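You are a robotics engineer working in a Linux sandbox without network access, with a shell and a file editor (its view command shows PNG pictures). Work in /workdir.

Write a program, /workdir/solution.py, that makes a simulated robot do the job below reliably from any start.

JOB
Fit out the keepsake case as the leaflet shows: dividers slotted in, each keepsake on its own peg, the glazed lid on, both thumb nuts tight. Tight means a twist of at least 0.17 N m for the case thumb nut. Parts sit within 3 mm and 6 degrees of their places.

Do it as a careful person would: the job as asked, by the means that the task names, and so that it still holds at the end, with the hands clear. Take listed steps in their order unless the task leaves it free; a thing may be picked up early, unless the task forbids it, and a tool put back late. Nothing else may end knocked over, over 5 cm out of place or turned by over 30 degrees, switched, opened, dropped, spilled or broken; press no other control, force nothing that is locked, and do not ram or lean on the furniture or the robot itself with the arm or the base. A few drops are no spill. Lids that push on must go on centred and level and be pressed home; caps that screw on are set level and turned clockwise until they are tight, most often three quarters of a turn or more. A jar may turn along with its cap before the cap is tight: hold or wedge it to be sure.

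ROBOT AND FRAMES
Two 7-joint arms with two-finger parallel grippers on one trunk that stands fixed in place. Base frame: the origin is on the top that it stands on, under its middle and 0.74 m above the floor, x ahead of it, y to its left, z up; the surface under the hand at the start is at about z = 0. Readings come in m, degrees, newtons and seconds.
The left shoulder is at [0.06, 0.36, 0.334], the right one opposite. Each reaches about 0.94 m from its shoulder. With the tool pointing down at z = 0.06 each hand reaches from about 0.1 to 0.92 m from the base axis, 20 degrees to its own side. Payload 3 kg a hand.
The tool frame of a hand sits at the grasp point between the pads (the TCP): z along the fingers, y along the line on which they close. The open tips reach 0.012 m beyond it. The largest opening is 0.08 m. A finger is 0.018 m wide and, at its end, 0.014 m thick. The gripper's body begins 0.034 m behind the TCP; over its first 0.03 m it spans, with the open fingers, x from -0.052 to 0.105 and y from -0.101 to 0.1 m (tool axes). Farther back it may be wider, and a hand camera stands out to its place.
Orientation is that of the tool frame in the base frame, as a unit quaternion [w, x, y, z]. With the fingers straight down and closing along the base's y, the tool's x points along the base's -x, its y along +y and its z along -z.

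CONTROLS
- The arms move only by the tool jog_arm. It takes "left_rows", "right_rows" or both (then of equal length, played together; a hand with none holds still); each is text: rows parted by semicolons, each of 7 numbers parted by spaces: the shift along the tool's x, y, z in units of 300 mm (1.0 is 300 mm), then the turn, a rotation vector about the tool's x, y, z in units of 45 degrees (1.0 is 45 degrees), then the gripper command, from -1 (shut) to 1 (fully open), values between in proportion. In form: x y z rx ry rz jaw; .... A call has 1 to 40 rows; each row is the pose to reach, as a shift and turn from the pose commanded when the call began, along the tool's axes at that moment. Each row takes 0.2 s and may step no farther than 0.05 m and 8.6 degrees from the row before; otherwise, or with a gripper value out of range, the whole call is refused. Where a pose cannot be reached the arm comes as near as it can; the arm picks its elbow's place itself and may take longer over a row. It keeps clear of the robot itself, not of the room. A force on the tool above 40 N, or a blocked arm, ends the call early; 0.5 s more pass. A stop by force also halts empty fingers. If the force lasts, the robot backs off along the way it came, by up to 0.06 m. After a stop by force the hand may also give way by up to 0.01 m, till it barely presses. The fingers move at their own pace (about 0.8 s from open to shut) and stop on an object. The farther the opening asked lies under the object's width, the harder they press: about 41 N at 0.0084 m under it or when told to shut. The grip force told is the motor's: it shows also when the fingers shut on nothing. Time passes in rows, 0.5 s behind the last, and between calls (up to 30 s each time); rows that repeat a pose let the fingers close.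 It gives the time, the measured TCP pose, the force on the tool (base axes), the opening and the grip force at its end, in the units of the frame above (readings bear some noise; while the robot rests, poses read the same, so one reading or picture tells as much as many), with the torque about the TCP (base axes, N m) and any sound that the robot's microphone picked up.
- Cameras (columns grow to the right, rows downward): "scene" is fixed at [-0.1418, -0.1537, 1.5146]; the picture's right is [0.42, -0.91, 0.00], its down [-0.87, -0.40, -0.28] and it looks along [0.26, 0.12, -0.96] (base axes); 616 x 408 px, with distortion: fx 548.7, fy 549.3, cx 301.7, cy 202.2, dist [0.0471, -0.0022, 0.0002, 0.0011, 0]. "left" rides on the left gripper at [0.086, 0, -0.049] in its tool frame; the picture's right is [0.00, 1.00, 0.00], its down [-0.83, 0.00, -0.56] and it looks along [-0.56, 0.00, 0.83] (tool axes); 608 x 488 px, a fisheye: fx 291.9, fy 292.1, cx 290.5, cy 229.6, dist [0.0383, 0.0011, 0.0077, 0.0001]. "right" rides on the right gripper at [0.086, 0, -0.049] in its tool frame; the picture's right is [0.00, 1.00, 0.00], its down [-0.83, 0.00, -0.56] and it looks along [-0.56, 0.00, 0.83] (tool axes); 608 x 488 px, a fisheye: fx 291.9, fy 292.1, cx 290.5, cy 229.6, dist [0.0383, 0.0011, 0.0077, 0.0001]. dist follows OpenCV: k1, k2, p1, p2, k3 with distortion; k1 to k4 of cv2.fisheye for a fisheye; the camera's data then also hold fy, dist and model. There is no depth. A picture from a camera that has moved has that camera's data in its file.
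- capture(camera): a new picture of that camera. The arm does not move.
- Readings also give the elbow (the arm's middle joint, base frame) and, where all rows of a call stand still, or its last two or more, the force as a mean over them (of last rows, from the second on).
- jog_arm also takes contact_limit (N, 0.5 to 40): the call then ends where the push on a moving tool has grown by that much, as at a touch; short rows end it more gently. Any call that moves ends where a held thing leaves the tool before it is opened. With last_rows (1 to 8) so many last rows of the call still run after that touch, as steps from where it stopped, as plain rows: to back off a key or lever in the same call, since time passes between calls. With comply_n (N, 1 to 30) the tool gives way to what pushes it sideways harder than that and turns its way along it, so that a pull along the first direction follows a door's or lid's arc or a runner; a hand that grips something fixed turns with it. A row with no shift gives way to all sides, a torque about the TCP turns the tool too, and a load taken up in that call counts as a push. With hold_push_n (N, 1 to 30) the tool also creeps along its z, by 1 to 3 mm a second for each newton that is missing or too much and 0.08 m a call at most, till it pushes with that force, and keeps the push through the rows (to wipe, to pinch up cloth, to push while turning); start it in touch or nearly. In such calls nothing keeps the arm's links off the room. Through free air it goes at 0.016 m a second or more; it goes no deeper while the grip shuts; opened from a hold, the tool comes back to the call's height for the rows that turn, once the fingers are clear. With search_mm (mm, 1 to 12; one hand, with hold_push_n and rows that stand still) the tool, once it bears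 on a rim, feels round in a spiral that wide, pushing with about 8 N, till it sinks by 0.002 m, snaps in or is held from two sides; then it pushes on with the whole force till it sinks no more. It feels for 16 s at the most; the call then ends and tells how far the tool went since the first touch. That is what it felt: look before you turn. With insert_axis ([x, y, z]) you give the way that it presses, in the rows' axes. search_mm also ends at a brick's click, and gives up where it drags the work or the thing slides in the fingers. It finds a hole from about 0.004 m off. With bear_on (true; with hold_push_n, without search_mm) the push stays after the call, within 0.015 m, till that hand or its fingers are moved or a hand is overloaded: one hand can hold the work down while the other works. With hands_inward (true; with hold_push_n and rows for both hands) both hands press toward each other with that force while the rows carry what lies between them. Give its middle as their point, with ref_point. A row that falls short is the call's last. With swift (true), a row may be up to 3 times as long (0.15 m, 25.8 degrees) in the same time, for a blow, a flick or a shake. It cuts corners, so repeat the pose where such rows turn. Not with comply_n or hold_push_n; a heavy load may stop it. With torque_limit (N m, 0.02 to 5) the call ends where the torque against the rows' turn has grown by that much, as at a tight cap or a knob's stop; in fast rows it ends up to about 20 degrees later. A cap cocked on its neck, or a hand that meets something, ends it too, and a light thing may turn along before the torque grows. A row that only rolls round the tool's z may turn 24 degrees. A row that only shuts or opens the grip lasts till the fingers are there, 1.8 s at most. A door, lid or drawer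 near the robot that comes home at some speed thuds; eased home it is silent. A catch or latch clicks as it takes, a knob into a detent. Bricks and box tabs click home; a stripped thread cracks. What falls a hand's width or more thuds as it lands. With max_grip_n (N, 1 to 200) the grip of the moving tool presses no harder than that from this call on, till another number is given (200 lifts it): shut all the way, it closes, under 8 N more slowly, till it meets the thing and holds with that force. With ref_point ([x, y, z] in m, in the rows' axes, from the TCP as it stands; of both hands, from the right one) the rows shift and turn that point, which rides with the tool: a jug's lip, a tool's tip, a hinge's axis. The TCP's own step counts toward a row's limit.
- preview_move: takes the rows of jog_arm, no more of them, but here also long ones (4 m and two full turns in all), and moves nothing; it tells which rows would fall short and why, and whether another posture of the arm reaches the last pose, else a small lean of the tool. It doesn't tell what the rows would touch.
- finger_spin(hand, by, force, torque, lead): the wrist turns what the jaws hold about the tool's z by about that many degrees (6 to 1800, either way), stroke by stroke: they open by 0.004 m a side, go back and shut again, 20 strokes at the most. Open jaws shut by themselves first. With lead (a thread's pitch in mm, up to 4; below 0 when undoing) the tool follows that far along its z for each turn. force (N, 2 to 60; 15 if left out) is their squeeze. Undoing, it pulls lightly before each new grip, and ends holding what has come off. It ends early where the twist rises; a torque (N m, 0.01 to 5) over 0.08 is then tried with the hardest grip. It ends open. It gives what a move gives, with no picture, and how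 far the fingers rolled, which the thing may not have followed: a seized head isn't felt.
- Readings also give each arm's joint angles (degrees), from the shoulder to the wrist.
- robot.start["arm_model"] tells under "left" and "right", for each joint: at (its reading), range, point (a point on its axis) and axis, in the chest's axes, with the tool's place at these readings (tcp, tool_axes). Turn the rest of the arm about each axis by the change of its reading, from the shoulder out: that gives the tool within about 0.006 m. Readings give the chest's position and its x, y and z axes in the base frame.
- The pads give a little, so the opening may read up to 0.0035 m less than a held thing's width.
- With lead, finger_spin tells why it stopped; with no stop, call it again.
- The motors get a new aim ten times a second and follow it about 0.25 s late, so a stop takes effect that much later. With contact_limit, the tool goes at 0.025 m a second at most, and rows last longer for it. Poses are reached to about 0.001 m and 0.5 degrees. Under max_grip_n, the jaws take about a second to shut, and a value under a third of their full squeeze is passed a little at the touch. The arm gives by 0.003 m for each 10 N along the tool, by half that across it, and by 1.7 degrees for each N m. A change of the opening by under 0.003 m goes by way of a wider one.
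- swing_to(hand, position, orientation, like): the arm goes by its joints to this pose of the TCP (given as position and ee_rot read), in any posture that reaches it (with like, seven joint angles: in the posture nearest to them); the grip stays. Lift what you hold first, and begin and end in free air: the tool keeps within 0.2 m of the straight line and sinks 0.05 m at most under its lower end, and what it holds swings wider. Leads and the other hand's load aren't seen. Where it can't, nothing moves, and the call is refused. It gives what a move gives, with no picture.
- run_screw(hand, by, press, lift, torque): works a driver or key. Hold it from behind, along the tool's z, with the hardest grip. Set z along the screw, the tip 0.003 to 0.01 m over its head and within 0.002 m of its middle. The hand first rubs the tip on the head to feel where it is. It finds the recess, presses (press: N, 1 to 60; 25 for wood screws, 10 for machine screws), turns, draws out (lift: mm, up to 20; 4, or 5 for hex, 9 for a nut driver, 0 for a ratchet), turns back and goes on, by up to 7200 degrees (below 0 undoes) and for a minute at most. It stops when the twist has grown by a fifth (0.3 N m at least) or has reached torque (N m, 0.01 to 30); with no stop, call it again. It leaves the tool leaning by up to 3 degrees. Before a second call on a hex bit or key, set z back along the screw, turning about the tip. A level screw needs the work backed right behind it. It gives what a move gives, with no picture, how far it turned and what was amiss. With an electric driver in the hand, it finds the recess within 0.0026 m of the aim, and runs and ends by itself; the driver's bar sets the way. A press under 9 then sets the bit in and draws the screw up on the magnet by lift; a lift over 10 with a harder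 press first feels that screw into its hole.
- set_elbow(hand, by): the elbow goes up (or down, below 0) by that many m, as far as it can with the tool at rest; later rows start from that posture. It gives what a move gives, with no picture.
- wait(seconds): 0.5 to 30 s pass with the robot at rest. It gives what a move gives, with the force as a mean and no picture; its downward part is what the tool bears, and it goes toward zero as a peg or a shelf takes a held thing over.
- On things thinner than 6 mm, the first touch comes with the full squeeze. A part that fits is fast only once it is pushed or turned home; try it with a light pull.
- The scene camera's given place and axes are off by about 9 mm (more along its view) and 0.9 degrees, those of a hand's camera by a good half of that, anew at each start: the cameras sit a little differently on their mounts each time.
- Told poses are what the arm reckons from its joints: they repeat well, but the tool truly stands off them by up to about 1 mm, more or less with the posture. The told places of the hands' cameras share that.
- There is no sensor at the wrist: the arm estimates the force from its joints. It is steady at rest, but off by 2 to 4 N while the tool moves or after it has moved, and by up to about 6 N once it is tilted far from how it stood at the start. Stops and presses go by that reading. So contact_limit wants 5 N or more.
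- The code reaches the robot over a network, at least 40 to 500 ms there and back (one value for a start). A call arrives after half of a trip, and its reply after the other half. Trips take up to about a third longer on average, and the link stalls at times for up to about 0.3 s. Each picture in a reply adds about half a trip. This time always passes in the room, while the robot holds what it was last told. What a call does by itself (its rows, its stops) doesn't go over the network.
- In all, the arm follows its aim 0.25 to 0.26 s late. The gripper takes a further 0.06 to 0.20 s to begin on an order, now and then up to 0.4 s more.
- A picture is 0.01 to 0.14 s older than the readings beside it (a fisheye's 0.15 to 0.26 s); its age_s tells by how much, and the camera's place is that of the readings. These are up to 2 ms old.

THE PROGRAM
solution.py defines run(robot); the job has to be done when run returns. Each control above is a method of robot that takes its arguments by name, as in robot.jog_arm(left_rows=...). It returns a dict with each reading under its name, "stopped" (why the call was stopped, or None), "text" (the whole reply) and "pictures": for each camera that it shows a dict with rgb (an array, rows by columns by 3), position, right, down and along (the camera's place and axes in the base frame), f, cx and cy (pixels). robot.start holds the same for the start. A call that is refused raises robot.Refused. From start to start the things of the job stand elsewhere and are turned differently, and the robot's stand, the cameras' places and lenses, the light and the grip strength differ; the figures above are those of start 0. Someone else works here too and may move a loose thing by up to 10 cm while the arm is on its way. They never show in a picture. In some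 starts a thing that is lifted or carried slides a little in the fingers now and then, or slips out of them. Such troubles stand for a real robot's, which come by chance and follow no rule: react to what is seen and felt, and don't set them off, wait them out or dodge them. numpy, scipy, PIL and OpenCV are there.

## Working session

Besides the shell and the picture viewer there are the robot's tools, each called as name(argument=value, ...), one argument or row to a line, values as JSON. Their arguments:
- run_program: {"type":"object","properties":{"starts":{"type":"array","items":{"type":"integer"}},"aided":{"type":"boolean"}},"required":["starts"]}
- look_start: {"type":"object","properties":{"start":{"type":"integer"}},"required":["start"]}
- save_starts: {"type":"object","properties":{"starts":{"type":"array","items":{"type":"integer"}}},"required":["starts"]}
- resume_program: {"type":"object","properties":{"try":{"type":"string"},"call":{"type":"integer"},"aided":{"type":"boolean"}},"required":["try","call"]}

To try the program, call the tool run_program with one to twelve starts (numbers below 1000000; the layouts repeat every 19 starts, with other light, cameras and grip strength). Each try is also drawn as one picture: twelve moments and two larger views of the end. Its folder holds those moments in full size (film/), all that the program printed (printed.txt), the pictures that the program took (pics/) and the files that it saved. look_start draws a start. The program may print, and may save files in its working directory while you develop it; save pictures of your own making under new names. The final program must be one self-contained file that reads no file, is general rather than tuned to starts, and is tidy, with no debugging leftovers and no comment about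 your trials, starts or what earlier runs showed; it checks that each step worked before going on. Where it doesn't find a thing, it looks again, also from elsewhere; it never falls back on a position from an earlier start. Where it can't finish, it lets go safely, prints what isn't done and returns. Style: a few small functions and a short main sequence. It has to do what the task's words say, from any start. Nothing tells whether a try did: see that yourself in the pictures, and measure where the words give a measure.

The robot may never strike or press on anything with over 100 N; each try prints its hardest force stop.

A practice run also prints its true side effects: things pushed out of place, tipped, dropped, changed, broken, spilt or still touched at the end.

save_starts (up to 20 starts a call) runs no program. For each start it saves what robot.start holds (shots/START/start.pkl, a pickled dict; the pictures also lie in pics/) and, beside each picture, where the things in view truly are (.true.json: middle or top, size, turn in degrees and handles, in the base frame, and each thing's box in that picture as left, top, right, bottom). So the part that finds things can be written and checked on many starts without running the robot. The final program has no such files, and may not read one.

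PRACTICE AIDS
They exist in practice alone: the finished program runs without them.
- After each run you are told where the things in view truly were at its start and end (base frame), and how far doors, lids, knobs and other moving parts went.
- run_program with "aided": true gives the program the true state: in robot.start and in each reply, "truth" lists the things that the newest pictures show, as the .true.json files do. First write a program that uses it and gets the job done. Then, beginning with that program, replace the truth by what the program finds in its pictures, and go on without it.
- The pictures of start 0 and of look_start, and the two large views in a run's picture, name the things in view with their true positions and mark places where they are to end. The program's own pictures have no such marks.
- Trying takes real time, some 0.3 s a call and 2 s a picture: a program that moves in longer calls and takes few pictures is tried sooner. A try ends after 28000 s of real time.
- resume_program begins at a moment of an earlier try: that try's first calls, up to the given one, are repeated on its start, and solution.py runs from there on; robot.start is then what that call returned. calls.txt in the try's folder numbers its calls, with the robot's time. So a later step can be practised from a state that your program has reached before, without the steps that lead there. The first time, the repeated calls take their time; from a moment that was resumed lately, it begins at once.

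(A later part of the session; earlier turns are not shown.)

```bash
cd /workdir/dev; cat p1_geom.py p2_view.py p3_find.py
```

```text
"""Fit out the keepsake case: dividers, keepsakes, lid and thumb nuts, in the leaflet's order.

Lengths are in metres and angles in degrees. A frame is a 4 x 4 matrix; a part's frame sits in the
middle of its underside, with z up. A stance is a tool pose as x, y, z, yaw, pitch, roll, where
all angles zero means fingers down and the camera on the robot's side.
"""
import itertools
from collections import namedtuple
from contextlib import suppress
from functools import cached_property

import cv2
import numpy as np
from scipy.ndimage import gaussian_filter, gaussian_filter1d
from scipy.spatial.transform import Rotation

MM = 0.001
UP = np.array([0.0, 0.0, 1.0])
SPOKES = np.array([[np.cos(angle), np.sin(angle), 0] for angle in np.radians(np.arange(0, 360, 6))])


class Trouble(Exception):
    """A step did not work out."""


# ---------------------------------------------------------------- frames

def frame(x=0.0, y=0.0, z=0.0, yaw=0.0, pitch=0.0, roll=0.0):
    angles = np.radians([yaw, pitch, roll])
    (cy, cp, cr), (sy, sp, sr) = np.cos(angles).tolist(), np.sin(angles).tolist()
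    return np.array([[cy * cp, cy * sp * sr - sy * cr, cy * sp * cr + sy * sr, x],
                     [sy * cp, sy * sp * sr + cy * cr, sy * sp * cr - cy * sr, y],
                     [-sp, cp * sr, cp * cr, z], [0, 0, 0, 1]])


def inverse(of):
    return np.linalg.inv(of)


def apply(of, points):
    return np.asarray(points, float) @ of[:3, :3].T + of[:3, 3]


def unit(vectors):
    return vectors / (np.linalg.norm(vectors, axis=-1, keepdims=True) + 1e-12)


def heading(of, axis=0):
    return np.degrees(np.arctan2(of[1, axis], of[0, axis]))


def lean(of):
    return np.degrees(np.arccos(np.clip(of[2, 2], -1, 1)))


def wrap(angle, period=360):
    return (angle + period / 2) % period - period / 2


def level(of, z):
    return frame(*of[:2, 3], z, heading(of))


def apart(one, other):
    """The distance between two frames and the angle between their z axes."""
    between = inverse(one) @ other
    return np.array([np.linalg.norm(between[:3, 3]), lean(between)])


FINGERS_DOWN = frame(pitch=180)


def tool_frame(stance):
    return frame(*stance) @ FINGERS_DOWN


def stance_of(tool, near_yaw=0.0):
    turn = tool @ FINGERS_DOWN
    pitch, roll = np.degrees(np.arctan2([-turn[2, 0], turn[2, 1]], [np.hypot(*turn[:2, 0]), turn[2, 2]]))
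    return np.array([*tool[:3, 3], near_yaw + wrap(heading(turn) - near_yaw), pitch, roll])


# ---------------------------------------------------------------- shapes (sizes given in mm)

class Block:
    """A box with boxes cut out of it; each is (middle x, middle y, length, width, bottom, top)."""

    def __init__(self, box, *cuts):
        boxes = np.array([box, *cuts], float) * MM
        self.middles = np.c_[boxes[:, :2], boxes[:, 4:].mean(1)]
        self.halves = np.c_[boxes[:, 2:4], boxes[:, 5] - boxes[:, 4]] / 2
        self.height = boxes[0, 5]
        self.points, self.tangents = self._creases()

    def distance(self, points):
        """Roughly how far points are outside; below zero inside."""
        axes = np.moveaxis(points, -1, 0)
        each = [np.max([np.abs(axis - middle) - half for axis, middle, half in zip(axes, *box)], axis=0)
                for box in zip(self.middles, self.halves)]
        return np.max([each[0], *(-cut for cut in each[1:])], axis=0)

    def edges(self, eye):
        return self.points, self.tangents

    def skin(self, spacing=0.005):
        """Points on the faces of the uncut box."""
        middle, half = self.middles[0], self.halves[0]
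        steps = np.stack(np.meshgrid(*(np.linspace(-1, 1, int(2 * h / spacing) + 2) for h in half)), axis=-1).reshape(-1, 3)
        return middle + half * steps[np.abs(steps).max(1) == 1]

    def _creases(self):
        points, tangents = [], []
        signs = np.array(list(itertools.product((-1, 1), repeat=2)))
        lows, highs = self.middles - self.halves, self.middles + self.halves
        lows, highs = np.maximum(lows, lows[0]), np.minimum(highs, highs[0])
        for (middle, half), axis, sign in itertools.product(zip((lows + highs) / 2, (highs - lows) / 2), range(3), signs):
            along, *across = np.roll(np.eye(3), -axis, axis=0)
            count = int(np.clip(half[axis] / (2.5 * MM), 5, 40))
            line = middle + (np.linspace(-1, 1, 2 * count + 1)[1::2, None] * along + sign @ across) * half
            solid = (self.distance(line[:, None] + signs @ across * 0.1 * MM) < 0).sum(1)
            points.extend(line[solid % 2 == 1])
            tangents.extend([along] * np.sum(solid % 2))
        return np.array(points), np.array(tangents)


class Turned:
    """A solid of revolution; its profile is a row of (radius, height) from the foot up."""

    def __init__(self, *profile):
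        self.radii, self.heights = np.array(profile, float).T * MM
        self.height, self.radius = self.heights[-1], self.radii.max()

    def radius_at(self, height):
        return np.interp(height, self.heights, self.radii)

    def distance(self, points):
        height = points[..., 2]
        aside = np.sqrt(points[..., 0] ** 2 + points[..., 1] ** 2) - self.radius_at(height)
        return np.max([aside, -height, height - self.height], axis=0)

    def skin(self):
        return np.vstack([radius * SPOKES[::5] + height * UP for radius, height in zip(self.radii, self.heights)])

    def edges(self, eye):
        """Points on the outline as seen from eye, with the outline's direction."""
        points = [radius * SPOKES + height * UP for radius, height in zip(self.radii, self.heights)]
        tangents = [np.cross(UP, SPOKES)] * len(points)
        for low, high in itertools.pairwise(np.c_[self.radii, self.heights]):
            flare, rise = high - low
            grazing = (low[0] + flare * (eye[2] - low[1]) / rise) / (np.hypot(*eye[:2]) + 1e-9)
            for side in (-1, 1) if abs(grazing) < 1 else ():
                angle = np.arctan2(eye[1], eye[0]) + side * np.arccos(grazing)
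                plane = np.array([[np.cos(angle), np.sin(angle), 0], UP])
                share = np.linspace(0, 1, int(np.hypot(flare, rise) / MM) + 2)[1:-1, None]
                points.append((low + share * (high - low)) @ plane)
                tangents.append(np.tile(unit((high - low) @ plane), (len(share), 1)))
        points, tangents = np.vstack(points), np.vstack(tangents)
        behind = ~blocked(self, points, 2 * points - eye, 0.04)
        return points[behind], tangents[behind]


class Assembly:
    """Shapes that belong together, each with its frame."""

    def __init__(self, *members):
        self.members = members

    def distance(self, points):
        return np.min([shape.distance(apply(inverse(pose), points)) for shape, pose in self.members], axis=0)

    def skin(self):
        return np.vstack([apply(pose, shape.skin()) for shape, pose in self.members])

    def edges(self, eye):
        each = [(pose, *shape.edges(apply(inverse(pose), eye))) for shape, pose in self.members]
        return (np.vstack([apply(pose, points) for pose, points, _ in each]),
                np.vstack([tangents @ pose[:3, :3].T for pose, _, tangents in each]))


def blocked(shape, points, eye, length=0.1):
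    """Whether shape stands in the first stretch of the way from each point to eye."""
    way = length * np.linspace(0.1, 1, 48)[:, None] ** 2
    return shape.distance(points[:, None] + unit(eye - points)[:, None] * way).min(1) < -0.1 * MM


MAT_Z = 0.009
FLOOR, RIM, PEG_TOP, STUD_TOP, STUD_X = 0.008, 0.049, 0.0155, 0.073, 0.133
DIVIDER_HEIGHT, LID_HEIGHT, CELL = 0.026, 0.016, 0.062
CASE = Block((0, 0, 288, 148, 0, 49), (0, 0, 244, 120, 8, 100))
LONG_DIVIDER = Block((0, 0, 249, 4, 0, 26), *[(x, 0, 4.8, 5, 12.7, 27) for x in (-62, 0, 62)])
SHORT_DIVIDER = Block((0, 0, 124.8, 4, 0, 26), (0, 0, 4.8, 5, -1, 13.3))
LID = Block((0, 0, 288, 148, 0, 16), (0, 0, 244, 116, -40, 56))
STUDS = Assembly(*[(Turned((6, 49), (6, 73)), frame(x)) for x in (-STUD_X, STUD_X)])
HOLDER = Block((0, 0, 18, 22, 0, 11))
MAT = Block((0, 0, 350, 700, 0, 9))
LEAFLET = Block((100, 0, 200, 420, 0, 323))
WALL = Block((272, 0, 200, 3000, 0, 900))
ARM_BASE = Assembly((Turned((78, 0), (72, 140), (65, 200), (65, 420)), frame()),
                    (Block((-80, 0, 150, 190, 0, 120)), frame()))
MAST = Assembly((Turned((52, 0), (52, 30), (25, 31), (25, 600)), frame(-0.02)), (Block((-20, 0, 120, 50, 0, 115)), frame()))
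SHAPES = {
    "urchin shell": Turned((8.5, 0), (13.5, 3.4), (15, 7), (15, 11.3), (13.3, 16.4), (9.2, 19.7), (3, 22)),
    "pine cone": Turned((7, 0), (11, 4.7), (13.4, 13.6), (12.4, 21.2), (8.1, 30), (3.1, 37)),
    "thread reel": Turned((11.3, 0), (12.8, 1.3), (12.8, 3), (12.1, 3.3), (12.1, 28.7), (12.8, 29), (12.8, 30.7), (11.3, 32)),
    "table bell": Turned((13.7, 0), (14, 1.2), (11.2, 4.5), (9.8, 17.5), (3, 23.5), (2.8, 29), (4.6, 31.1), (1.8, 36)),
    "bottle cork": Turned((11.9, 0), (10.4, 18.1), (13.4, 20.9), (13.6, 29.3), (7.8, 35)),
    "chess pawn": Turned((12.3, 0), (12.9, 6.5), (7.5, 10.5), (4.8, 22), (9.8, 23.3), (5.4, 24.5), (8.1, 30.5), (7.2, 35.5), (2.5, 38)),
    "toy lighthouse": Turned((12.3, 0), (8.6, 25.5), (10.5, 25.8), (10.5, 27), (6.4, 27.2), (7.1, 31.8), (0.7, 38)),
    "painted egg": Turned((5.9, 0), (10.4, 3.5), (12.4, 8.2), (13.2, 14.8), (12.3, 21.3), (9.7, 27.8), (5.7, 32.6), (1, 35)),
    "thumb nut": Turned((11.5, 0), (12.3, 0.8), (12.3, 9.2), (11.5, 10)),
}


# ---------------------------------------------------------------- pictures

CAMERA_MOUNT = frame(0.086, 0, -0.049) @ frame(pitch=-34.2) @ frame(yaw=90)


def finger_thickness(z):
    """A finger's thickness at a place along the tool's z."""
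    return np.interp(z, [-0.021, -0.005], [0.0236, 0.013])


class View:
    """A picture of a hand's fisheye camera; error is how the camera really sits on its mount."""

    def __init__(self, picture, gap, error):
        self.image = picture["rgb"].astype(np.float32)
        self.focal = np.array([picture["f"], picture["fy"]])
        self.centre = np.array([picture["cx"], picture["cy"]])
        self.lens = [*picture["dist"][::-1], 1.0]
        self.told = frame(*picture["position"])
        self.told[:3, :3] = Rotation.from_matrix(np.c_[picture["right"], picture["down"], picture["along"]]).as_matrix()
        self.tool = self.told @ inverse(CAMERA_MOUNT)
        self.camera = self.told @ error
        self.gap = gap

    def project(self, points):
        x, y, z = np.moveaxis(apply(inverse(self.camera), points), -1, 0)
        aside = np.sqrt(x * x + y * y) + 1e-12
        angle = np.arctan2(aside, z)
        scale = angle * np.polyval(self.lens, angle ** 2) / aside
        return np.stack([x * scale * self.focal[0] + self.centre[0], y * scale * self.focal[1] + self.centre[1]], axis=-1)

    def sees(self, points):
        """Whether points are in the picture and not behind the hand itself."""
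        pixels = self.project(points)
        seen = np.all((pixels > 4) & (pixels < np.array(self.image.shape[1::-1]) - 5), axis=-1)
        seen &= np.linalg.norm((pixels - self.centre) / self.focal, axis=-1) < 1.08
        eye = apply(inverse(self.tool), self.camera[:3, 3])
        way = apply(inverse(self.tool), points) - eye
        for x in (-0.009, -0.003, 0.003, 0.009):
            share = (x - eye[0]) / np.minimum(way[..., 0], -1e-9)
            out, z = np.abs(eye[1] + share * way[..., 1]) - self.gap / 2, eye[2] + share * way[..., 2]
            finger = (out > -MM) & (out < finger_thickness(z) + 3 * MM) & (z < 0.013)
            seen &= ~((share < 1) & (finger | (z < -0.031)))
        return seen


def sample(image, pixels):
    flat = pixels.reshape(-1, pixels.shape[-2], 2).astype(np.float32)
    return cv2.remap(image, flat, None, cv2.INTER_LINEAR).reshape(pixels.shape[:-1] + image.shape[2:])


# ---------------------------------------------------------------- fitting shapes to edges

Fit = namedtuple("Fit", "pose support count")
SCAN = np.arange(-24, 24.1, 0.25)


def edge_scan(shape, pose, view, in_front=()):
    """The shape's visible edge points, their picture normals, and the edge strength along those."""
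    eye = apply(inverse(pose), view.camera[:3, 3])
    points, tangents = shape.edges(eye)
    seen = view.sees(apply(pose, points))
    seen[seen] = ~blocked(shape, points[seen], eye)
    for other, other_pose in in_front:
        into = inverse(other_pose) @ pose
        seen[seen] = ~blocked(other, apply(into, points[seen]), apply(into, eye), 0.15)
    points, tangents = points[seen], tangents[seen]
    if len(points) < 3:
        return np.zeros((0, 3)), np.zeros((0, 2)), np.zeros((0, len(SCAN)))
    pixels = view.project(apply(pose, points))
    along = unit(view.project(apply(pose, points + 0.1 * MM * tangents)) - pixels)
    normals = along[:, ::-1] * [-1, 1]
    line = pixels[:, None] + SCAN[:, None] * normals[:, None]
    colours = np.mean([sample(view.image, line + shift * along[:, None]) for shift in (-1, 0, 1)], axis=0)
    return points, normals, 4 * np.linalg.norm(gaussian_filter1d(colours, 2.5, axis=1, order=1), axis=2)


def scan_index(offsets):
    return np.clip(np.rint((offsets - SCAN[0]) * 4).astype(int), 2, len(SCAN) - 3)


def best_step(slopes, strength, now, reach):
    """The change of parameters that puts most points on edges, by a search that narrows down."""
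    chance, rows, step = np.random.default_rng(0), np.arange(len(slopes)), np.zeros(len(now))
    for spread in np.geomspace(reach / 2, 0.4, 8):
        score = gaussian_filter1d(strength / (strength + 8), 4 * min(spread / 3, 1.2), axis=1)
        scatter = np.linalg.inv(slopes.T @ slopes / (len(rows) * spread ** 2) + np.eye(len(now)))
        tries = np.vstack([step, chance.multivariate_normal(step, scatter, 500)])
        merit = score[rows, scan_index(tries @ slopes.T)].mean(1) - 0.002 * np.sum((now + tries) ** 2, axis=1)
        step = tries[np.argsort(-merit)[:4]].mean(0)
    return step


def nearest_edges(strength, offsets):
    """The edge next to each offset, to a fraction of a pixel, and whether there is one."""
    rows = np.arange(len(offsets))
    peaks = (strength >= np.roll(strength, 1, 1)) & (strength >= np.roll(strength, -1, 1))
    at = scan_index(SCAN[np.argmax(peaks * strength * np.exp(-0.5 * (SCAN - offsets[:, None]) ** 2), axis=1)])
    before, peak, after = (strength[rows, at + shift] for shift in (-1, 0, 1))
    found = SCAN[at] + 0.125 * np.clip((after - before) / (2 * peak - before - after + 1e-9), -1, 1)
    return found, (peak > 3) & (np.abs(found - offsets) < 2)


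def fit_edges(shape, views, pose_in, spread, reaches, in_front=()):
    """Parameters that lay the shape's edges on those in the views; pose_in(view, parameters) places it."""
    spread = np.array(spread, float)
    now, probes = np.zeros(len(spread)), np.eye(len(spread)) * 1e-3
    for reach in reaches:
        slopes, strength = [], []
        for view in views:
            points, normals, scan = edge_scan(shape, pose_in(view, now * spread), view, in_front)
< truncated lines 325-333 >
...        found, there = nearest_edges(strength, slopes @ step)
            weights = there / (1 + ((found - slopes @ step) / 0.5) ** 2)
            step = np.linalg.solve(slopes.T * weights @ slopes + np.eye(len(now)), slopes.T @ (weights * found) - now)
        now += step
    return now * spread, np.mean(there & (np.abs(found - slopes @ step) < 1)), len(slopes)


def fit(shape, guess, views, shift_mm, turn_deg, reaches=(8, 3, 1), in_front=(), about=0.0):
    """Refine a pose that is known to within shift_mm along its axes and turn_deg about them."""
    def pose_in(_, p):
        return guess @ frame(z=about) @ frame(*p[:3], *p[:2:-1]) @ frame(z=-about)

    spread = np.r_[np.broadcast_to(shift_mm, 3) * MM, np.broadcast_to(turn_deg, 3)]
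    found, support, count = fit_edges(shape, views, pose_in, spread, reaches, in_front)
    return Fit(pose_in(None, found), support, count)


def fit_mount(views, case):
    """The camera's error on its mount and the case's pose, from uncorrected views of the case."""
    def pose_in(view, p):
        return view.told @ inverse(view.told @ frame(*p[:6])) @ guess @ frame(*p[6:])

    chance = np.random.default_rng(0)
    spread = [6 * MM, 6 * MM, 9 * MM, 0.8, 0.8, 0.8, 6 * MM, 6 * MM, 0.2 * MM, 2]
    for _ in range(16):
        guess = case @ frame(*chance.normal(size=4) * [7 * MM, 7 * MM, 0, 1])
        found, support, _ = fit_edges(CASE, views, pose_in, spread, (20, 10, 4, 1, 1))
        if support > 0.75:
            return frame(*found[:6]), guess @ frame(*found[6:])
    raise Trouble("the pictures of the case do not agree")


# ---------------------------------------------------------------- finding things by their paint

PAINTS = {
    "mat": [(105, 116, 119)],
    "pale wood": [(180, 157, 125), (128, 113, 92)],
    "cork": [(170, 134, 91), (115, 85, 52)],
    "brass": [(140, 112, 48), (190, 187, 125)],
    "brown": [(66, 48, 37)],
    "black": [(36, 37, 39), (70, 73, 80)],
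    "white": [(172, 171, 167)],
    "red": [(130, 43, 42), (168, 100, 96), (172, 140, 135)],
    "blue": [(80, 123, 163)],
    "violet": [(139, 112, 158)],
}
LOOKALIKES = {"cork": "pale wood", "black": "brown"}
BARE = len(PAINTS)
GRID = 0.004
TABLE = np.stack(np.meshgrid(np.arange(-0.04, 0.76, GRID), np.arange(-0.5, 0.74, GRID), indexing="ij"), axis=-1)
Find = namedtuple("Find", "gain share pose")


def tone(rgb):
    """Brightness, redness and blueness, in units of how much they vary on one paint."""
    return np.log(np.float32(rgb) + 10) @ np.float32([[1.1, 20, 0], [1.1, -20, -20], [1.1, 0, 20]])


def balanced(image):
    """The picture's tones, freed of the light and colour cast that show on the mat and the table."""
    tones = tone(cv2.GaussianBlur(image, (0, 0), 0.8))
    off = tones[::8, ::8, None] - tone([PAINTS["mat"][0], PAINTS["pale wood"][0]])
    cast = 0 * off[:, :, 0]
    for leeway in (2.0, 1.3, 1.0):
        weights = np.exp(-0.6 * np.sum(((off - cast[:, :, None]) / [leeway, 1, 1]) ** 2, axis=-1, keepdims=True))
        sums = [gaussian_filter(each.sum(2), (5, 5, 0)) + 0.2 * each.mean((0, 1, 2)) for each in (weights * off, weights)]
        cast = sums[0] / (sums[1] + 1e-9)
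    return tones - cv2.resize(np.float32(cast), tones.shape[1::-1])


class Sight:
    """How much each pixel of a view speaks for each paint rather than for bare ground (-1 to 1), and for BARE ground."""

    def __init__(self, view, known, mat=None):
        self.view, tones = view, balanced(view.image)
        odds = np.stack([sum((1 + np.sum((tones - shade) ** 2, axis=-1) / 8) ** -6 for shade in tone(shades))
                         for shades in PAINTS.values()], axis=-1)
        odds /= odds.sum(-1, keepdims=True)
        bare = odds[..., :2].sum(-1, keepdims=True)
        self.votes = np.float16(np.dstack([odds - bare, bare]))
        self.votes[..., :2] += odds[..., :2]
        for paint, passes_for in LOOKALIKES.items():
            self.votes[..., list(PAINTS).index(paint)] += 0.7 * odds[..., list(PAINTS).index(passes_for)]
        self.open = np.ones(tones.shape[:2], np.uint8)
        if mat is not None:
            outline = apply(mat, SPOKES / np.abs(SPOKES).max(1, keepdims=True) * (MAT.halves[0] - 5 * MM) + MAT_Z * UP)
            on_mat = cv2.fillPoly(0 * self.open, [np.int32(view.project(outline))], 1)
            self.votes[..., 1] *= on_mat
        for shape, pose in known:
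            self.cover(shape, pose)

    def cover(self, shape, pose):
        """Silence the pixels that a known thing takes up."""
        pixels = self.view.project(apply(pose, shape.skin()))
        pixels = pixels[np.linalg.norm(pixels - self.view.centre, axis=1) < 1.4 * self.view.focal[0]]
        if len(pixels):
            cv2.fillConvexPoly(self.open, cv2.convexHull(np.int32(pixels.round())), 0)

    def vote(self, points, paints):
        """The votes for paints at points, and whether there are any."""
        pixels = np.int32(self.view.project(points) + 0.5)
        index = np.ravel_multi_index((pixels[..., 1], pixels[..., 0]), self.open.shape, mode="clip")
        counted = self.open.take(index)
        return np.float32(self.votes.take(index * (BARE + 1) + paints)) * counted, counted


class Kind:
    """A shape with its telling coats, each (paint, from and to which height in mm), and the way to handle it."""

    def __init__(self, name, shape, *coats, role="keepsake", hold=0, waist=0, handles=((0, 0, 0, 0),), gap=None, force=20, entry=7.5, home=4.5):
        self.name, self.shape, self.coats, self.role, self.force = name, shape, coats, role, force
        self.round = isinstance(shape, Turned)
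        self.turns = range(0, 360, 15 if self.round else 180)
        self.middle, self.skin = frame(z=shape.height / 2), shape.skin()
        self.hold, self.waist, self.entry, self.home = hold * MM, waist * MM, entry * MM, home * MM
        self.hover = self.entry + (0.042 if role == "keepsake" else 0.009)
        self.handles = np.array(handles) * [MM, MM, 1, 1]
        self.gap = gap * MM if gap else 2 * shape.radius + 0.01
        self.steady = min(25, 0.6 * np.degrees(np.arctan2(shape.radii[0], 0.43 * shape.height))) if self.round else 16

    @cached_property
    def surface(self):
        """Points spread evenly over the surface, their normals and their paints."""
        step = MM if self.round else 2 * MM
        axes = [np.arange(low - 1.7 * step, high + 2 * step, step) for low, high in zip(self.skin.min(0), self.skin.max(0))]
        points = np.stack(np.meshgrid(*axes, indexing="ij"), axis=-1)
        distance = self.shape.distance(points)
        slope = np.stack(np.gradient(distance, step), axis=-1)
        depth = distance / (np.linalg.norm(slope, axis=-1) + 1e-9)
        near = np.abs(depth) < step / 2
        normals = unit(slope[near])
        points, paints = points[near] - depth[near][:, None] * normals, np.full(len(normals), -1)
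        for paint, *span in self.coats:
            low, high = span or (-np.inf, np.inf)
            paints[(low < points[:, 2] / MM) & (points[:, 2] / MM < high)] = list(PAINTS).index(paint)
        picked = np.random.default_rng(0).permutation(np.flatnonzero(paints >= 0))[:300]
        return points[picked], normals[picked], paints[picked]


def likeness(kind, poses, sights):
    """For poses near each other: the net share of a thing's surface that shows its paint, and its share of what is seen."""
    points, normals, paints = kind.surface
    turns = poses[:, :3, :3].transpose(0, 2, 1)
    points, normals = points @ turns + poses[:, None, :3, 3], normals @ turns
    gain, area, looks = np.zeros(len(poses)), 0, 1
    for sight in sights:
        seen = sight.view.sees(points[0])
        if seen.any():
            facing = np.maximum(0, normals[:, seen] @ unit(sight.view.camera[:3, 3] - poses[:, :3, 3])[..., None])[..., 0]
            votes, counted = sight.vote(points[:, seen], paints[seen])
            gain += np.sum(facing * votes, axis=1)
            area += np.sum(facing * counted, axis=1)
            looks += counted[0].sum() / len(seen)
    return gain / (looks * len(paints)), gain / (area + 0.03 * len(paints))


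def settled(kind, poses, ground):
    """Poses let down until they touch the ground."""
    skin = kind.skin if kind.round else kind.surface[0]
    points = skin @ poses[:, :3, :3].transpose(0, 2, 1) + poses[:, None, :3, 3]
    poses[:, 2, 3] -= np.min(points[..., 2] - ground(points), axis=1)
    return poses


def climb(kind, seeds, sights, ground, turns):
    """The best pose near the seeds, by keeping the best of ever smaller random changes."""
    chance, poses = np.random.default_rng(0), np.array(seeds)
    for spread in np.geomspace(1, 0.15, 8):
        tries = poses[chance.integers(len(poses), size=100)] @ kind.middle
        change = Rotation.from_rotvec(chance.normal(size=(100, 3)) * turns * spread, degrees=True)
        tries[:, :3, :3] = change.as_matrix() @ tries[:, :3, :3]
        tries[:, :2, 3] += chance.normal(size=(100, 2)) * 5 * MM * spread
        poses = settled(kind, np.concatenate([poses, tries @ inverse(kind.middle)]), ground)
        gain, share = likeness(kind, poses, sights)
        best = np.argsort(-gain)[:6]
        found, poses = Find(gain[best[0]], share[best[0]], poses[best[0]]), poses[best]
    return found


def rough_poses(kind, spot, sights, ground):
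    """The ways in which a thing may rest with its middle at about spot; the first is upright."""
    def tipped(yaws, pitch):
        return [frame(*spot[:3, 3], yaw, pitch) @ inverse(kind.middle) for yaw in yaws]

    if not kind.round:
        uneven = np.ptp(ground(apply(spot, kind.skin))) > 0
        return [climb(kind, [spot @ inverse(kind.middle)], sights, ground, (0.5 * uneven, 0.5 * uneven, 3))]
    found = [climb(kind, tipped([0], 0), sights, ground, 0)]
    if found[0].share > -0.25:
        spot = found[0].pose @ kind.middle
        found.append(climb(kind, tipped(range(0, 360, 20), 92), sights, ground, (3, 3, 12)))
        found.append(climb(kind, tipped([heading(found[1].pose, 2) + 180], 92), sights, ground, (3, 3, 8)))
        if kind.role == "keepsake":
            found.append(climb(kind, tipped([0], 180), sights, ground, 0))
        if np.ptp(ground(spot[:3, 3] + 0.022 * SPOKES)) > 0:
            found.append(climb(kind, tipped(range(0, 360, 20), 25), sights, ground, (6, 6, 12)))
    return found


def likely_spots(kind, sights):
    """Frames for a thing's middle where the table, seen from above, shows its paints in its outline; best first."""
    height = kind.shape.height / 2 if kind.round else kind.shape.height - 3 * MM
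    points = np.dstack([TABLE, np.full(TABLE.shape[:2], MAT_Z + height)])
    total, looks = 0, 1
    for sight in sights:
        seen = sight.view.sees(points)
        votes, counted = zip(*(sight.vote(points, paint) for paint in set(kind.surface[2])))
        total, looks = total + seen * np.max(votes, axis=0), looks + seen * counted[0]
    half = int(np.linalg.norm(kind.skin, axis=1).max() / GRID) + 6
    patch = np.dstack([*np.mgrid[-half:half + 1, -half:half + 1] * GRID, np.full((2 * half + 1,) * 2, height)])
    yaws, fits = [0] if kind.round else range(-180, 0, 3), []
    for yaw in yaws:
        distance = kind.shape.distance(apply(frame(yaw=-yaw), patch))
        inside, around = distance < 3 * MM, (distance > 0.012) & (distance < 0.022)
        fits.append(cv2.filter2D(np.float32(total / looks), -1, inside / inside.sum() - around / around.sum()))
    best = np.max(fits, axis=0)
    for peak in sorted(zip(*np.nonzero(best == cv2.dilate(best, np.ones((9, 9))))), key=lambda peak: -best[peak]):
        yield frame(*TABLE[peak], MAT_Z + kind.shape.height / 2, yaws[np.argmax([each[peak] for each in fits])])


def on_table(spot, sights):
    """Whether it is mostly bare table or mat that shows round a spot."""
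    ring = np.r_[spot[:2, 3], MAT_Z] + 0.035 * SPOKES
    votes, counted = np.hstack([sight.vote(ring[sight.view.sees(ring)], BARE) for sight in sights]).sum(1)
    return votes > 0.5 * counted


def sharpen(kind, pose, views, in_front):
    """A resting thing's pose, fitted to its edges."""
    if kind.round:
        shift, turn = ((2.5, 2.5, 0.4), (0.05, 0.05, 0.01)) if lean(pose) < 1 else (1.5, (3, 3, 0.01))
    else:
        shift, turn = (3, 3, 0.4), (0.05, 0.05, 1.5) if lean(pose) < 0.5 else (1, 1, 1.5)
    return fit(kind.shape, pose, views, shift, turn, in_front=in_front, about=kind.shape.height / 2)


def overhang(kind, pose, sights):
    """How far a divider's wood seems to go on beyond its ends, from -1 to 1."""
    beyond = kind.shape.halves[0, 0] + 0.012
    return max(likeness(STUB, (pose @ frame(side * beyond))[None], sights)[1][0] for side in (-1, 1))


def examine(kind, spot, sights, ground, in_front):
    """The pose near spot that paint and edges bear out best, with its merit; no pose if there is none."""
    rough, found = rough_poses(kind, spot, sights, ground), [(0, None)]
    for each in rough:
        if each.share > 0.15 and each.gain > 0.6 * max(other.gain for other in rough):
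            sharp = sharpen(kind, each.pose, [sight.view for sight in sights], in_front)
            merit = each.gain * each.share * sharp.support ** 4 * (1.6 if each is rough[0] else 1)
            if kind.role == "divider":
                merit *= 1 - overhang(kind, sharp.pose, sights)
            found.append((merit * (sharp.support > 0.45), sharp.pose))
    return max(found, key=lambda each: each[0])


STUB = Kind("stub", Block((0, 0, 14, 4, 8, 26)), ("pale wood",), gap=24)
KINDS = {kind.name: kind for kind in [
    Kind("case", CASE, ("black",), ("white", 7.5, 8.5), role="ground", gap=80),
    Kind("mat", MAT, ("mat",), role="ground", gap=80),
    Kind("long divider", LONG_DIVIDER, ("pale wood",), role="divider", hold=26, handles=[(17, 0, 0, 0), (-17, 0, 0, 0)], gap=24, force=200, entry=41, home=9),
    Kind("short divider", SHORT_DIVIDER, ("pale wood",), role="divider", hold=26, handles=[(22, 0, 0, 0), (-22, 0, 0, 0), (-34, 0, 0, 0), (-30, 0, 0, -15)], gap=24, force=200, entry=41, home=9),
    Kind("lid", LID, ("cork",), role="lid", hold=17.5, handles=[(0, 66, 0, 0), (0, 66, 180, 0)], gap=36, force=200, entry=24),
    Kind("urchin shell", SHAPES["urchin shell"], ("violet",), hold=22, waist=10),
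    Kind("pine cone", SHAPES["pine cone"], ("brown",), hold=25, waist=19),
    Kind("thread reel", SHAPES["thread reel"], ("red", 3.4, 28.6), ("red", 31.8, 33), hold=33, waist=25),
    Kind("table bell", SHAPES["table bell"], ("brass",), hold=33, waist=15),
    Kind("bottle cork", SHAPES["bottle cork"], ("cork",), hold=33, waist=25),
    Kind("chess pawn", SHAPES["chess pawn"], ("black",), hold=32, waist=30.5),
    Kind("toy lighthouse", SHAPES["toy lighthouse"], ("red", 8, 13), ("red", 31.5, 39), hold=31, waist=26),
    Kind("painted egg", SHAPES["painted egg"], ("blue",), hold=26, waist=17),
    Kind("thumb nut", SHAPES["thumb nut"], ("brass",), role="nut", hold=15.5, waist=7.5, force=40, entry=8, home=10),
]}
```

```bash
cd /workdir/dev; cat p4_arm.py p5_bench.py p6_survey.py
```

```text
# ---------------------------------------------------------------- arms

OPEN = 0.08
SLACK = np.array([0.5 * MM] * 3 + [0.3] * 3)
TUCKED = [55, -10, -85, 125, 0, 60, -30]


def rows_between(stances, step, turn):
    """Stances along straight lines through the given ones, no farther apart than step and turn."""
    rows = []
    for start, end in itertools.pairwise(np.array(stances, float)):
        count = np.ceil(max(np.linalg.norm((end - start)[:3]) / step, np.abs(end - start)[3:].sum() / turn) - 1e-6)
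        rows.extend(np.linspace(start, end, int(count) + 1)[1:])
    return rows or [stances[-1]]


def raised(stance, by):
    return stance + [0, 0, by, 0, 0, 0]


class Arm:
    """One arm. Its measured stance (at) stays within SLACK of the one last asked for (aim)."""

    def __init__(self, robot, side):
        self.robot, self.side = robot, side
        self.sign = 1 if side == "left" else -1
        self.shoulder = np.array(robot.start["arm_model"][side]["point"][0][:2])
        self.rest = np.array([0.45, 0.62 * self.sign, 0.38, 0, 0, 0])
        self.gap, self.mount = OPEN, None
        self.read(robot.start)
        self.aim = self.at

    def read(self, reply):
        w, *xyz = reply[self.side + "_ee_rot"]
        self.tool = frame(*reply[self.side + "_position"])
        self.tool[:3, :3] = Rotation.from_quat([*xyz, w]).as_matrix()
        self.at = self.stance(self.tool)
        self.opening = reply[self.side + "_opening"]
        self.twisted = abs(reply[self.side + "_joint angles"][2]) > 80
        return reply

    def polar(self, point):
        x, y = point[:2] - self.shoulder
        return np.array([np.hypot(x, y), np.degrees(np.arctan2(y, x))])

    def easy_yaw(self, point):
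        """The yaw at which the wrist is in the middle of its range."""
        return self.polar(point)[1] - 45 * self.sign

    def stance(self, tool):
        return stance_of(tool, self.easy_yaw(tool[:3, 3]))

    def strain(self, stance):
        """A cost for how near a stance is to the limits of reach and of the wrist."""
        wrist = apply(tool_frame(stance), [0, 0, -0.21])
        radius, twist = self.polar(wrist)[0], abs(stance[3] - self.easy_yaw(stance))
        if twist > 152 or not 0.24 < radius < 0.82:
            return np.inf
        return (twist / 110) ** 4 + max(0, 50 * (0.335 - radius), 30 * (radius - 0.7))

    def text(self, rows):
        moves = [inverse(tool_frame(self.aim)) @ tool_frame(row) for row in rows]
        numbers = [(*move[:3, 3] / 0.3, *Rotation.from_matrix(move[:3, :3]).as_rotvec(degrees=True) / 45,
                    2 * self.gap / OPEN - 1) for move in moves]
        return {self.side + "_rows": "; ".join(" ".join(f"{value:.6f}" for value in row) for row in numbers)}

    def jog(self, rows, **options):
        """Play rows; tells whether they all ran."""
        for first in range(0, len(rows), 40):
            chunk = rows[first:first + 40]
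            stopped = self.read(self.robot.jog_arm(**self.text(chunk), **options))["stopped"]
            astray = np.any(np.abs(self.at - chunk[-1]) > 16 * SLACK)
            self.aim = self.at if stopped or astray else chunk[-1]
            if "left the tool" in str(stopped):
                raise Trouble("it slipped out of the fingers")
            if stopped or astray:
                return False
        return True

    def move(self, *stances, step=0.04, turn=8.0, **options):
        """Go in straight lines through free air."""
        through = self.jog(rows_between([self.aim, *stances], step, turn), **options)
        if not through and np.any(np.abs(self.at - stances[-1]) > 6 * SLACK):
            raise Trouble(f"the {self.side} hand did not get through")
        self.aim = self.at + np.clip(self.aim - self.at, -SLACK, SLACK)

    def tuck(self):
        """Swing to the resting place, if can be in a posture that turns the shoulder out of the other hand's way."""
        with suppress(self.robot.Refused):
            self.read(self.robot.swing_to(hand=self.side, position=self.rest[:3].tolist(), orientation=[0, 0, 1, 0], like=TUCKED))
        self.aim = self.at

    def arc(self, start, end):
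        """Stances from start to end that swing round the shoulder."""
        ends = [np.r_[self.polar(stance), stance[2:]] for stance in (start, end)]
        count = int(np.linalg.norm((end - start)[:3]) / 0.038) + 2
        return [np.r_[self.shoulder + apply(frame(yaw=azimuth), [radius, 0, 0])[:2], rest]
                for radius, azimuth, *rest in np.linspace(*ends, count)]

    def reaches(self, stances):
        rows = rows_between([self.aim, *stances], 0.04, 12)
        rows = [rows[index] for index in np.unique(np.linspace(0, len(rows) - 1, 40).round().astype(int))]
        return "every row is in reach" in self.robot.preview_move(**self.text(rows))

    def grip(self, gap, force=200):
        self.gap = float(np.clip(gap, 0, OPEN))
        self.jog([self.aim] * 3, max_grip_n=force)

    def lower(self, stance, step, limit):
        """Feel down to stance; tells how much higher the hand stays."""
        self.jog(rows_between([self.aim, raised(stance, -2 * MM)], step, 8), contact_limit=limit)
        return self.at[2] - stance[2]

    def look(self):
        self.read(self.robot.wait(seconds=0.5))
        picture = self.robot.capture(camera=self.side)["pictures"][self.side]
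        return View(picture, self.opening, np.eye(4) if self.mount is None else self.mount)


# ---------------------------------------------------------------- the bench and the room on it

HAND_BODY = np.vstack([Block(box).skin(spacing * MM) for *box, spacing in [
    (0, 0, 30, 202, -36, -34, 5), (0, 0, 44, 202, -105, -44, 10), (-38, 0, 28, 32, -46, -45, 5),
    (84, 0, 22, 26, -51, -50, 5), (26.5, 0, 157, 30, -100, -64, 12)]] + [Turned(*[(50, z) for z in range(-300, -100, 24)]).skin()])
# The arms keep the hands out of these zones round their bases and round the mast.
BASE_ZONE, MAST_ZONE = Turned((104, 0), (104, 900)), Turned((66, 0), (66, 35), (53, 36), (53, 900))
Move = namedtuple("Move", "cost arm stances plan")


def hand_points(gap):
    fingers = [(x, side * (gap / 2 + out * finger_thickness(z)), z) for z in np.linspace(-0.033, 0.012, 16)
               for x in (-0.009, 0, 0.009) for side in (-1, 1) for out in (0, 0.5, 1)]
    return np.vstack([fingers, HAND_BODY])


def alike(stance, other):
    """1 for equal stances, falling toward 0 as they differ."""
    return np.exp(-np.sum(((stance - other) / [0.03, 0.03, 0.03, 30, 15, 15]) ** 2))


def distinct(moves):
    """The moves, without those that end much like an earlier one."""
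    while moves:
        best = moves[0]
        yield best
        moves = [move for move in moves if move.arm is not best.arm or alike(move.stances[-1], best.stances[-1]) < 0.82]


class Thing:
    """A loose thing with its seat in the case; its pose is None while nobody knows where it is."""

    def __init__(self, name, seat=None):
        self.name, self.kind, self.shape, self.seat = name, KINDS[name], KINDS[name].shape, seat
        self.pose, self.seated, self.doubtful, self.misses = None, False, False, 0


class Bench:
    """Both arms and all that stands on the table. One arm works at a time; the other is parked."""

    def __init__(self, robot, parts):
        self.robot, self.parts = robot, parts
        self.arms = [Arm(robot, "left"), Arm(robot, "right")]
        self.case, self.mat, self.walls = Thing("case"), None, []
        self.fixtures = [(MAST, frame()), *[(ARM_BASE, frame(*arm.shoulder)) for arm in self.arms]]
        self.zones = [(MAST_ZONE, [-0.02, 0, 0]), *[(BASE_ZONE, [*arm.shoulder, 0]) for arm in self.arms]]
        self.load, self.in_hand, self.width, self.taken_at = None, None, 0.0, None
        self.unsure, self.surveys = False, 0
        self.chosen, self.failed = [], []

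    def place_case(self, pose):
        self.case.pose = level(pose, MAT_Z)
        for part in self.parts:
            if part.seated:
                part.pose = self.case.pose @ part.seat

    def outfit(self):
        """The case with the dividers and the lid that it has so far."""
        return Assembly((CASE, frame()), *[(part.shape, part.seat) for part in self.parts if part.seated and not part.kind.round])

    def obstacles(self, without=None):
        things = [thing for thing in (self.case, *self.parts) if thing.pose is not None]
        studs = [] if self.case.pose is None else [(STUDS, self.case.pose)]
        return self.fixtures + studs + [(thing.shape, thing.pose) for thing in things if thing not in (without, self.load)]

    def in_front(self, of):
        """What may hide a part of a thing."""
        return self.obstacles(of) + [(MAT, self.mat @ frame(z=-MM))]

    def ground(self, points):
        """The height of the mat or the table under points."""
        if self.mat is None:
            return MAT_Z
        return MAT_Z * np.all(np.abs(apply(inverse(self.mat), points)[..., :2]) < MAT.halves[0, :2], axis=-1)

    def clearance(self, points, without=None):
        return np.min([shape.distance(apply(inverse(pose), points)) for shape, pose in self.obstacles(without) + self.walls], axis=0)

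    def room(self, points, without=None):
        """How far points stay from all that stands about; below zero if they touch it or the ground."""
        if np.any(points[:, 2] < self.ground(points) + 0.4 * MM):
            return -1.0
        outside = min(zone.distance(points - middle).min() for zone, middle in self.zones)
        return outside if outside < 0 else min(4 * outside, self.clearance(points, without).min())

    def cramp(self, tools, gap, without=None):
        """A cost for how tight it gets for the hand at these tool frames."""
        points = hand_points(gap)
        room = self.room(np.vstack([apply(tool, points) for tool in tools]), without)
        return 4 * np.exp(-room / 0.006) if room > MM else np.inf

    def hidden(self, part, tool):
        """Whether something stands between the camera and the part's foot."""
        return self.room(np.linspace((part.pose @ part.kind.middle)[:3, 3], (tool @ CAMERA_MOUNT)[:3, 3], 30), part) < 0.012

    def route(self, arm, stance):
        """The lowest roomy way for the hand and its load to go up, over, and down to stance."""
        points = hand_points(arm.gap)[::2]
        if self.load:
            points = np.vstack([points, apply(self.in_hand, self.load.kind.skin[::3])])
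        ways = []
        for height, turn_first in itertools.product((0.12, 0.16, 0.22, 0.29, 0.36), (None, True, False)):
            start, end = (raised(at, max(0, height - at[2])) for at in (arm.aim, stance))
            bend = start if turn_first is None else np.r_[start[:3], end[3:]] if turn_first else np.r_[end[:3], start[3:]]
            way = arm.arc(start, bend) + arm.arc(bend, end)
            lack = sum(max(0, 0.012 - self.room(apply(tool_frame(row), points))) for row in rows_between(way, 0.05, 15))
            ways.append((lack, way + [stance]))
            if not lack:
                break
        return min(ways, key=lambda way: way[0])[1]

    def park(self):
        """Take the working arm out of the way, which also untwists it."""
        arm = self.arm
        if np.allclose(arm.at[:3], arm.rest[:3], atol=0.005):
            return
        if not arm.jog(rows_between([arm.aim, *self.route(arm, arm.rest)], 0.04, 8)):
            arm.move(raised(arm.aim, max(0, 0.3 - arm.aim[2])))
        arm.tuck()

    def use(self, arm):
        if arm is not self.arm:
            self.park()
            self.arm = arm

    def choose(self, options, arms=None, gap=None):
        """Of options (cost, tool frames to pass, plan), go to the start of the best one that an arm can do.

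        arms gives each arm that may be used a cost; without it, the working arm goes on.
        Moves that are like one which has failed come later.
        """
        moves = []
        for (cost, tools, plan), (arm, extra) in itertools.product(options, (arms or {self.arm: 0}).items()):
            stances = [arm.stance(tool) for tool in tools]
            strain = max(arm.strain(stance) for stance in stances)
            extra += sum(5 * alike(stances[-1], move.stances[-1]) for move in self.failed if move.arm is arm)
            moves.append(Move(cost + extra + strain + 0.7 * (arm is not self.arm), arm, stances, plan))
        moves = sorted((move for move in moves if move.cost < 50), key=lambda move: move.cost)
        for afresh in (self.arm.twisted and not self.load, True) if moves else ():
            if afresh:
                self.park()
            for move in itertools.islice(distinct(moves), 15):
                self.use(move.arm)
                move.arm.gap = gap or move.arm.gap
                route = self.route(move.arm, move.stances[0])
                if move.arm.reaches(route + move.stances):
                    self.chosen = [move]
                    move.arm.move(*route)
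                    if len(move.stances) == 1 or move.arm.reaches(move.stances):
                        return move
        raise Trouble("no hand finds room to get there")


# ---------------------------------------------------------------- looking round

LOOKOUTS = [
    {"left": [(0.44, 0.45, 0.30, 0, 25), (0.42, 0.15, 0.30, 0, 25), (0.30, 0.0, 0.30, -10, 35)],
     "right": [(0.49, -0.17, 0.30, 0, 25), (0.30, -0.08, 0.30, 10, 35), (0.30, 0.12, 0.30, 10, 35)]},
    {"left": [(0.36, 0.55, 0.24, 30, 25), (0.52, 0.48, 0.24, 0, 0), (0.42, 0.22, 0.22, -30, 25), (0.20, 0.08, 0.22, -80, 15)],
     "right": [(0.54, -0.28, 0.22, 45, 0), (0.40, -0.30, 0.22, 0, 25), (0.42, 0.0, 0.22, 30, 25), (0.20, -0.08, 0.22, 80, 15)]},
]


def look_from(bench, options, arms=None):
    """A list with the view from the best of the options, or an empty one."""
    try:
        bench.choose(options, arms, OPEN)
        return [bench.arm.look()]
    except Trouble as trouble:
        print("No look from there:", trouble)
        return []


def tour(bench, stances):
    return [view for tool in map(tool_frame, stances) for view in look_from(bench, [(bench.cramp([tool], OPEN), [tool], None)])]


def search(bench, thing, sights):
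    """Look for a thing all over the table; its pose becomes None if it is not to be seen."""
    kind, thing.pose = thing.kind, None
    free = (spot for spot in likely_spots(kind, sights)
            if not kind.round or bench.room(spot[None, :3, 3]) > 4 * MM and on_table(spot, sights))
    found = [examine(kind, spot, sights, bench.ground, bench.obstacles()) for spot in itertools.islice(free, 4)]
    thing.pose = max(found, key=lambda each: each[0])[1]
    thing.doubtful = thing.pose is not None and kind.round and lean(thing.pose) > 1


def calibrate(bench, views):
    """Learn how the working arm's camera sits on its mount, from pictures of the case."""
    arm, kind, case = bench.arm, bench.case.kind, bench.case.pose
    if case is None:
        sights = [Sight(view, bench.fixtures) for view in views]
        rough = [rough_poses(kind, spot, sights, bench.ground)[0] for spot in itertools.islice(likely_spots(kind, sights), 3)]
        case = level(max(rough, key=lambda each: each.gain).pose, MAT_Z)
    (x, y), side = case[:2, 3], -arm.sign
    stances = [(x + 0.04, y, 0.2, 0, 15), (x + 0.01, y, 0.11, 0, 10), (x, y + side * 0.045, 0.12, side * 90),
               (x - 0.02, y, 0.11, side * 180)]
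    arm.mount, case = fit_mount(views + tour(bench, stances), case)
    bench.place_case(case @ frame(yaw=180 * (np.sin(np.radians(heading(case))) > 0)))
    for view in views:
        view.camera = view.told @ arm.mount


def find_mat(bench, views):
    """Find the mat, and with it the leaflet and the wall behind it."""
    kind, sights = KINDS["mat"], [Sight(view, bench.obstacles()) for view in views]
    rough, = rough_poses(kind, next(likely_spots(kind, sights)), sights, lambda points: 0)
    bench.mat = fit(MAT, level(rough.pose, 0), views, (8, 8, 0.1), (0.01, 0.01, 2), (12, 4, 1), bench.obstacles()).pose
    behind = frame(*bench.mat[:2, 3], 0, wrap(heading(bench.mat), 180)) @ frame(0.1855)
    bench.fixtures.append((LEAFLET, behind @ frame(z=0.005, pitch=30)))
    bench.walls.append((WALL, behind))


def make_out(bench, views):
    """Find the case, and all loose parts that do not show where they were."""
    if bench.mat is None:
        find_mat(bench, views)
    sights = [Sight(view, bench.fixtures, bench.mat) for view in views]
    before = bench.case.pose
    search(bench, bench.case, sights)
    cases = [fit(bench.outfit(), level(pose, MAT_Z), views, (3, 3, 0.5), (0.1, 0.1, 1)) for pose in (before, bench.case.pose) if pose is not None]
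    bench.place_case(max(cases, key=lambda case: case.support).pose)
    for part in bench.parts:
        if part.pose is not None and not part.seated and likeness(part.kind, part.pose[None], sights)[1] < 0.3:
            part.pose = None
    for sight, (shape, pose) in itertools.product(sights, bench.obstacles()[len(bench.fixtures):]):
        sight.cover(shape, pose)
    for part in sorted((part for part in bench.parts if part.pose is None), key=lambda part: -len(part.kind.skin) * (not part.kind.round)):
        search(bench, part, sights)
        for sight in sights if part.pose is not None else ():
            sight.cover(part.shape, part.pose)


def forget(bench):
    for part in bench.parts:
        part.pose = part.pose if part.seated else None


def survey(bench):
    """Look over the table with both hands; if something is missing, look from elsewhere and begin afresh."""
    views, bench.unsure = [], False
    for _ in LOOKOUTS:
        lookouts = LOOKOUTS[bench.surveys % len(LOOKOUTS)]
        bench.surveys += 1
        if views:
            forget(bench)
        for arm in sorted(bench.arms, key=lambda arm: arm is not bench.arm):
            bench.use(arm)
            seen = tour(bench, lookouts[arm.side])
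            if arm.mount is None:
                calibrate(bench, seen)
            views += seen
        make_out(bench, views)
        if all(part.pose is not None for part in bench.parts):
            return


def note_holders(bench):
    """The dividers stand in little blocks that stay behind."""
    for part in bench.parts:
        if "divider" in part.name and part.pose is not None:
            bench.fixtures += [(HOLDER, part.pose @ frame(side * 0.72 * part.shape.halves[0, 0])) for side in (-1, 1)]


def viewpoints(bench, part, views):
    """Places from which to look at a part, the cheaper the more they differ from those of the views so far."""
    for yaw, (pitch, back) in itertools.product(range(0, 360, 30), ((0, 0.07), (-15, 0.07), (20, 0.07), (-32, 0.1), (-20, 0.16))):
        tool = tool_frame([*(part.pose @ part.kind.middle)[:3, 3], yaw, pitch]) @ frame(z=-back)
        seen = sum(max(0, 1 - apart(tool @ CAMERA_MOUNT, view.told)[0] / 0.16) for view in views)
        yield bench.cramp([tool], OPEN) + 4 * bench.hidden(part, tool) + 6 * seen + abs(pitch) / 60 + 20 * back, [tool], None


def look_closer(bench, part):
    """Look from three sides at where a small part was, and find anew where and how it rests."""
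    views, before = [], part.pose @ part.kind.middle
    for arms in (dict.fromkeys(bench.arms, 0), None, None):
        views += look_from(bench, viewpoints(bench, part, views), arms)
    if views:
        search(bench, part, [Sight(view, bench.obstacles(part), bench.mat) for view in views])
    part.doubtful = part.doubtful and apart(before, part.pose @ part.kind.middle)[0] > 0.03


def locate(bench, part):
    """Make sure where and how a part rests; tells whether it was found."""
    if part.doubtful and not part.kind.round:
        part.pose = None
    for _ in range(4):
        if part.pose is None or bench.unsure:
            survey(bench)
        if part.pose is not None and part.doubtful:
            look_closer(bench, part)
        if part.pose is not None and not part.doubtful:
            return True
    return False
```

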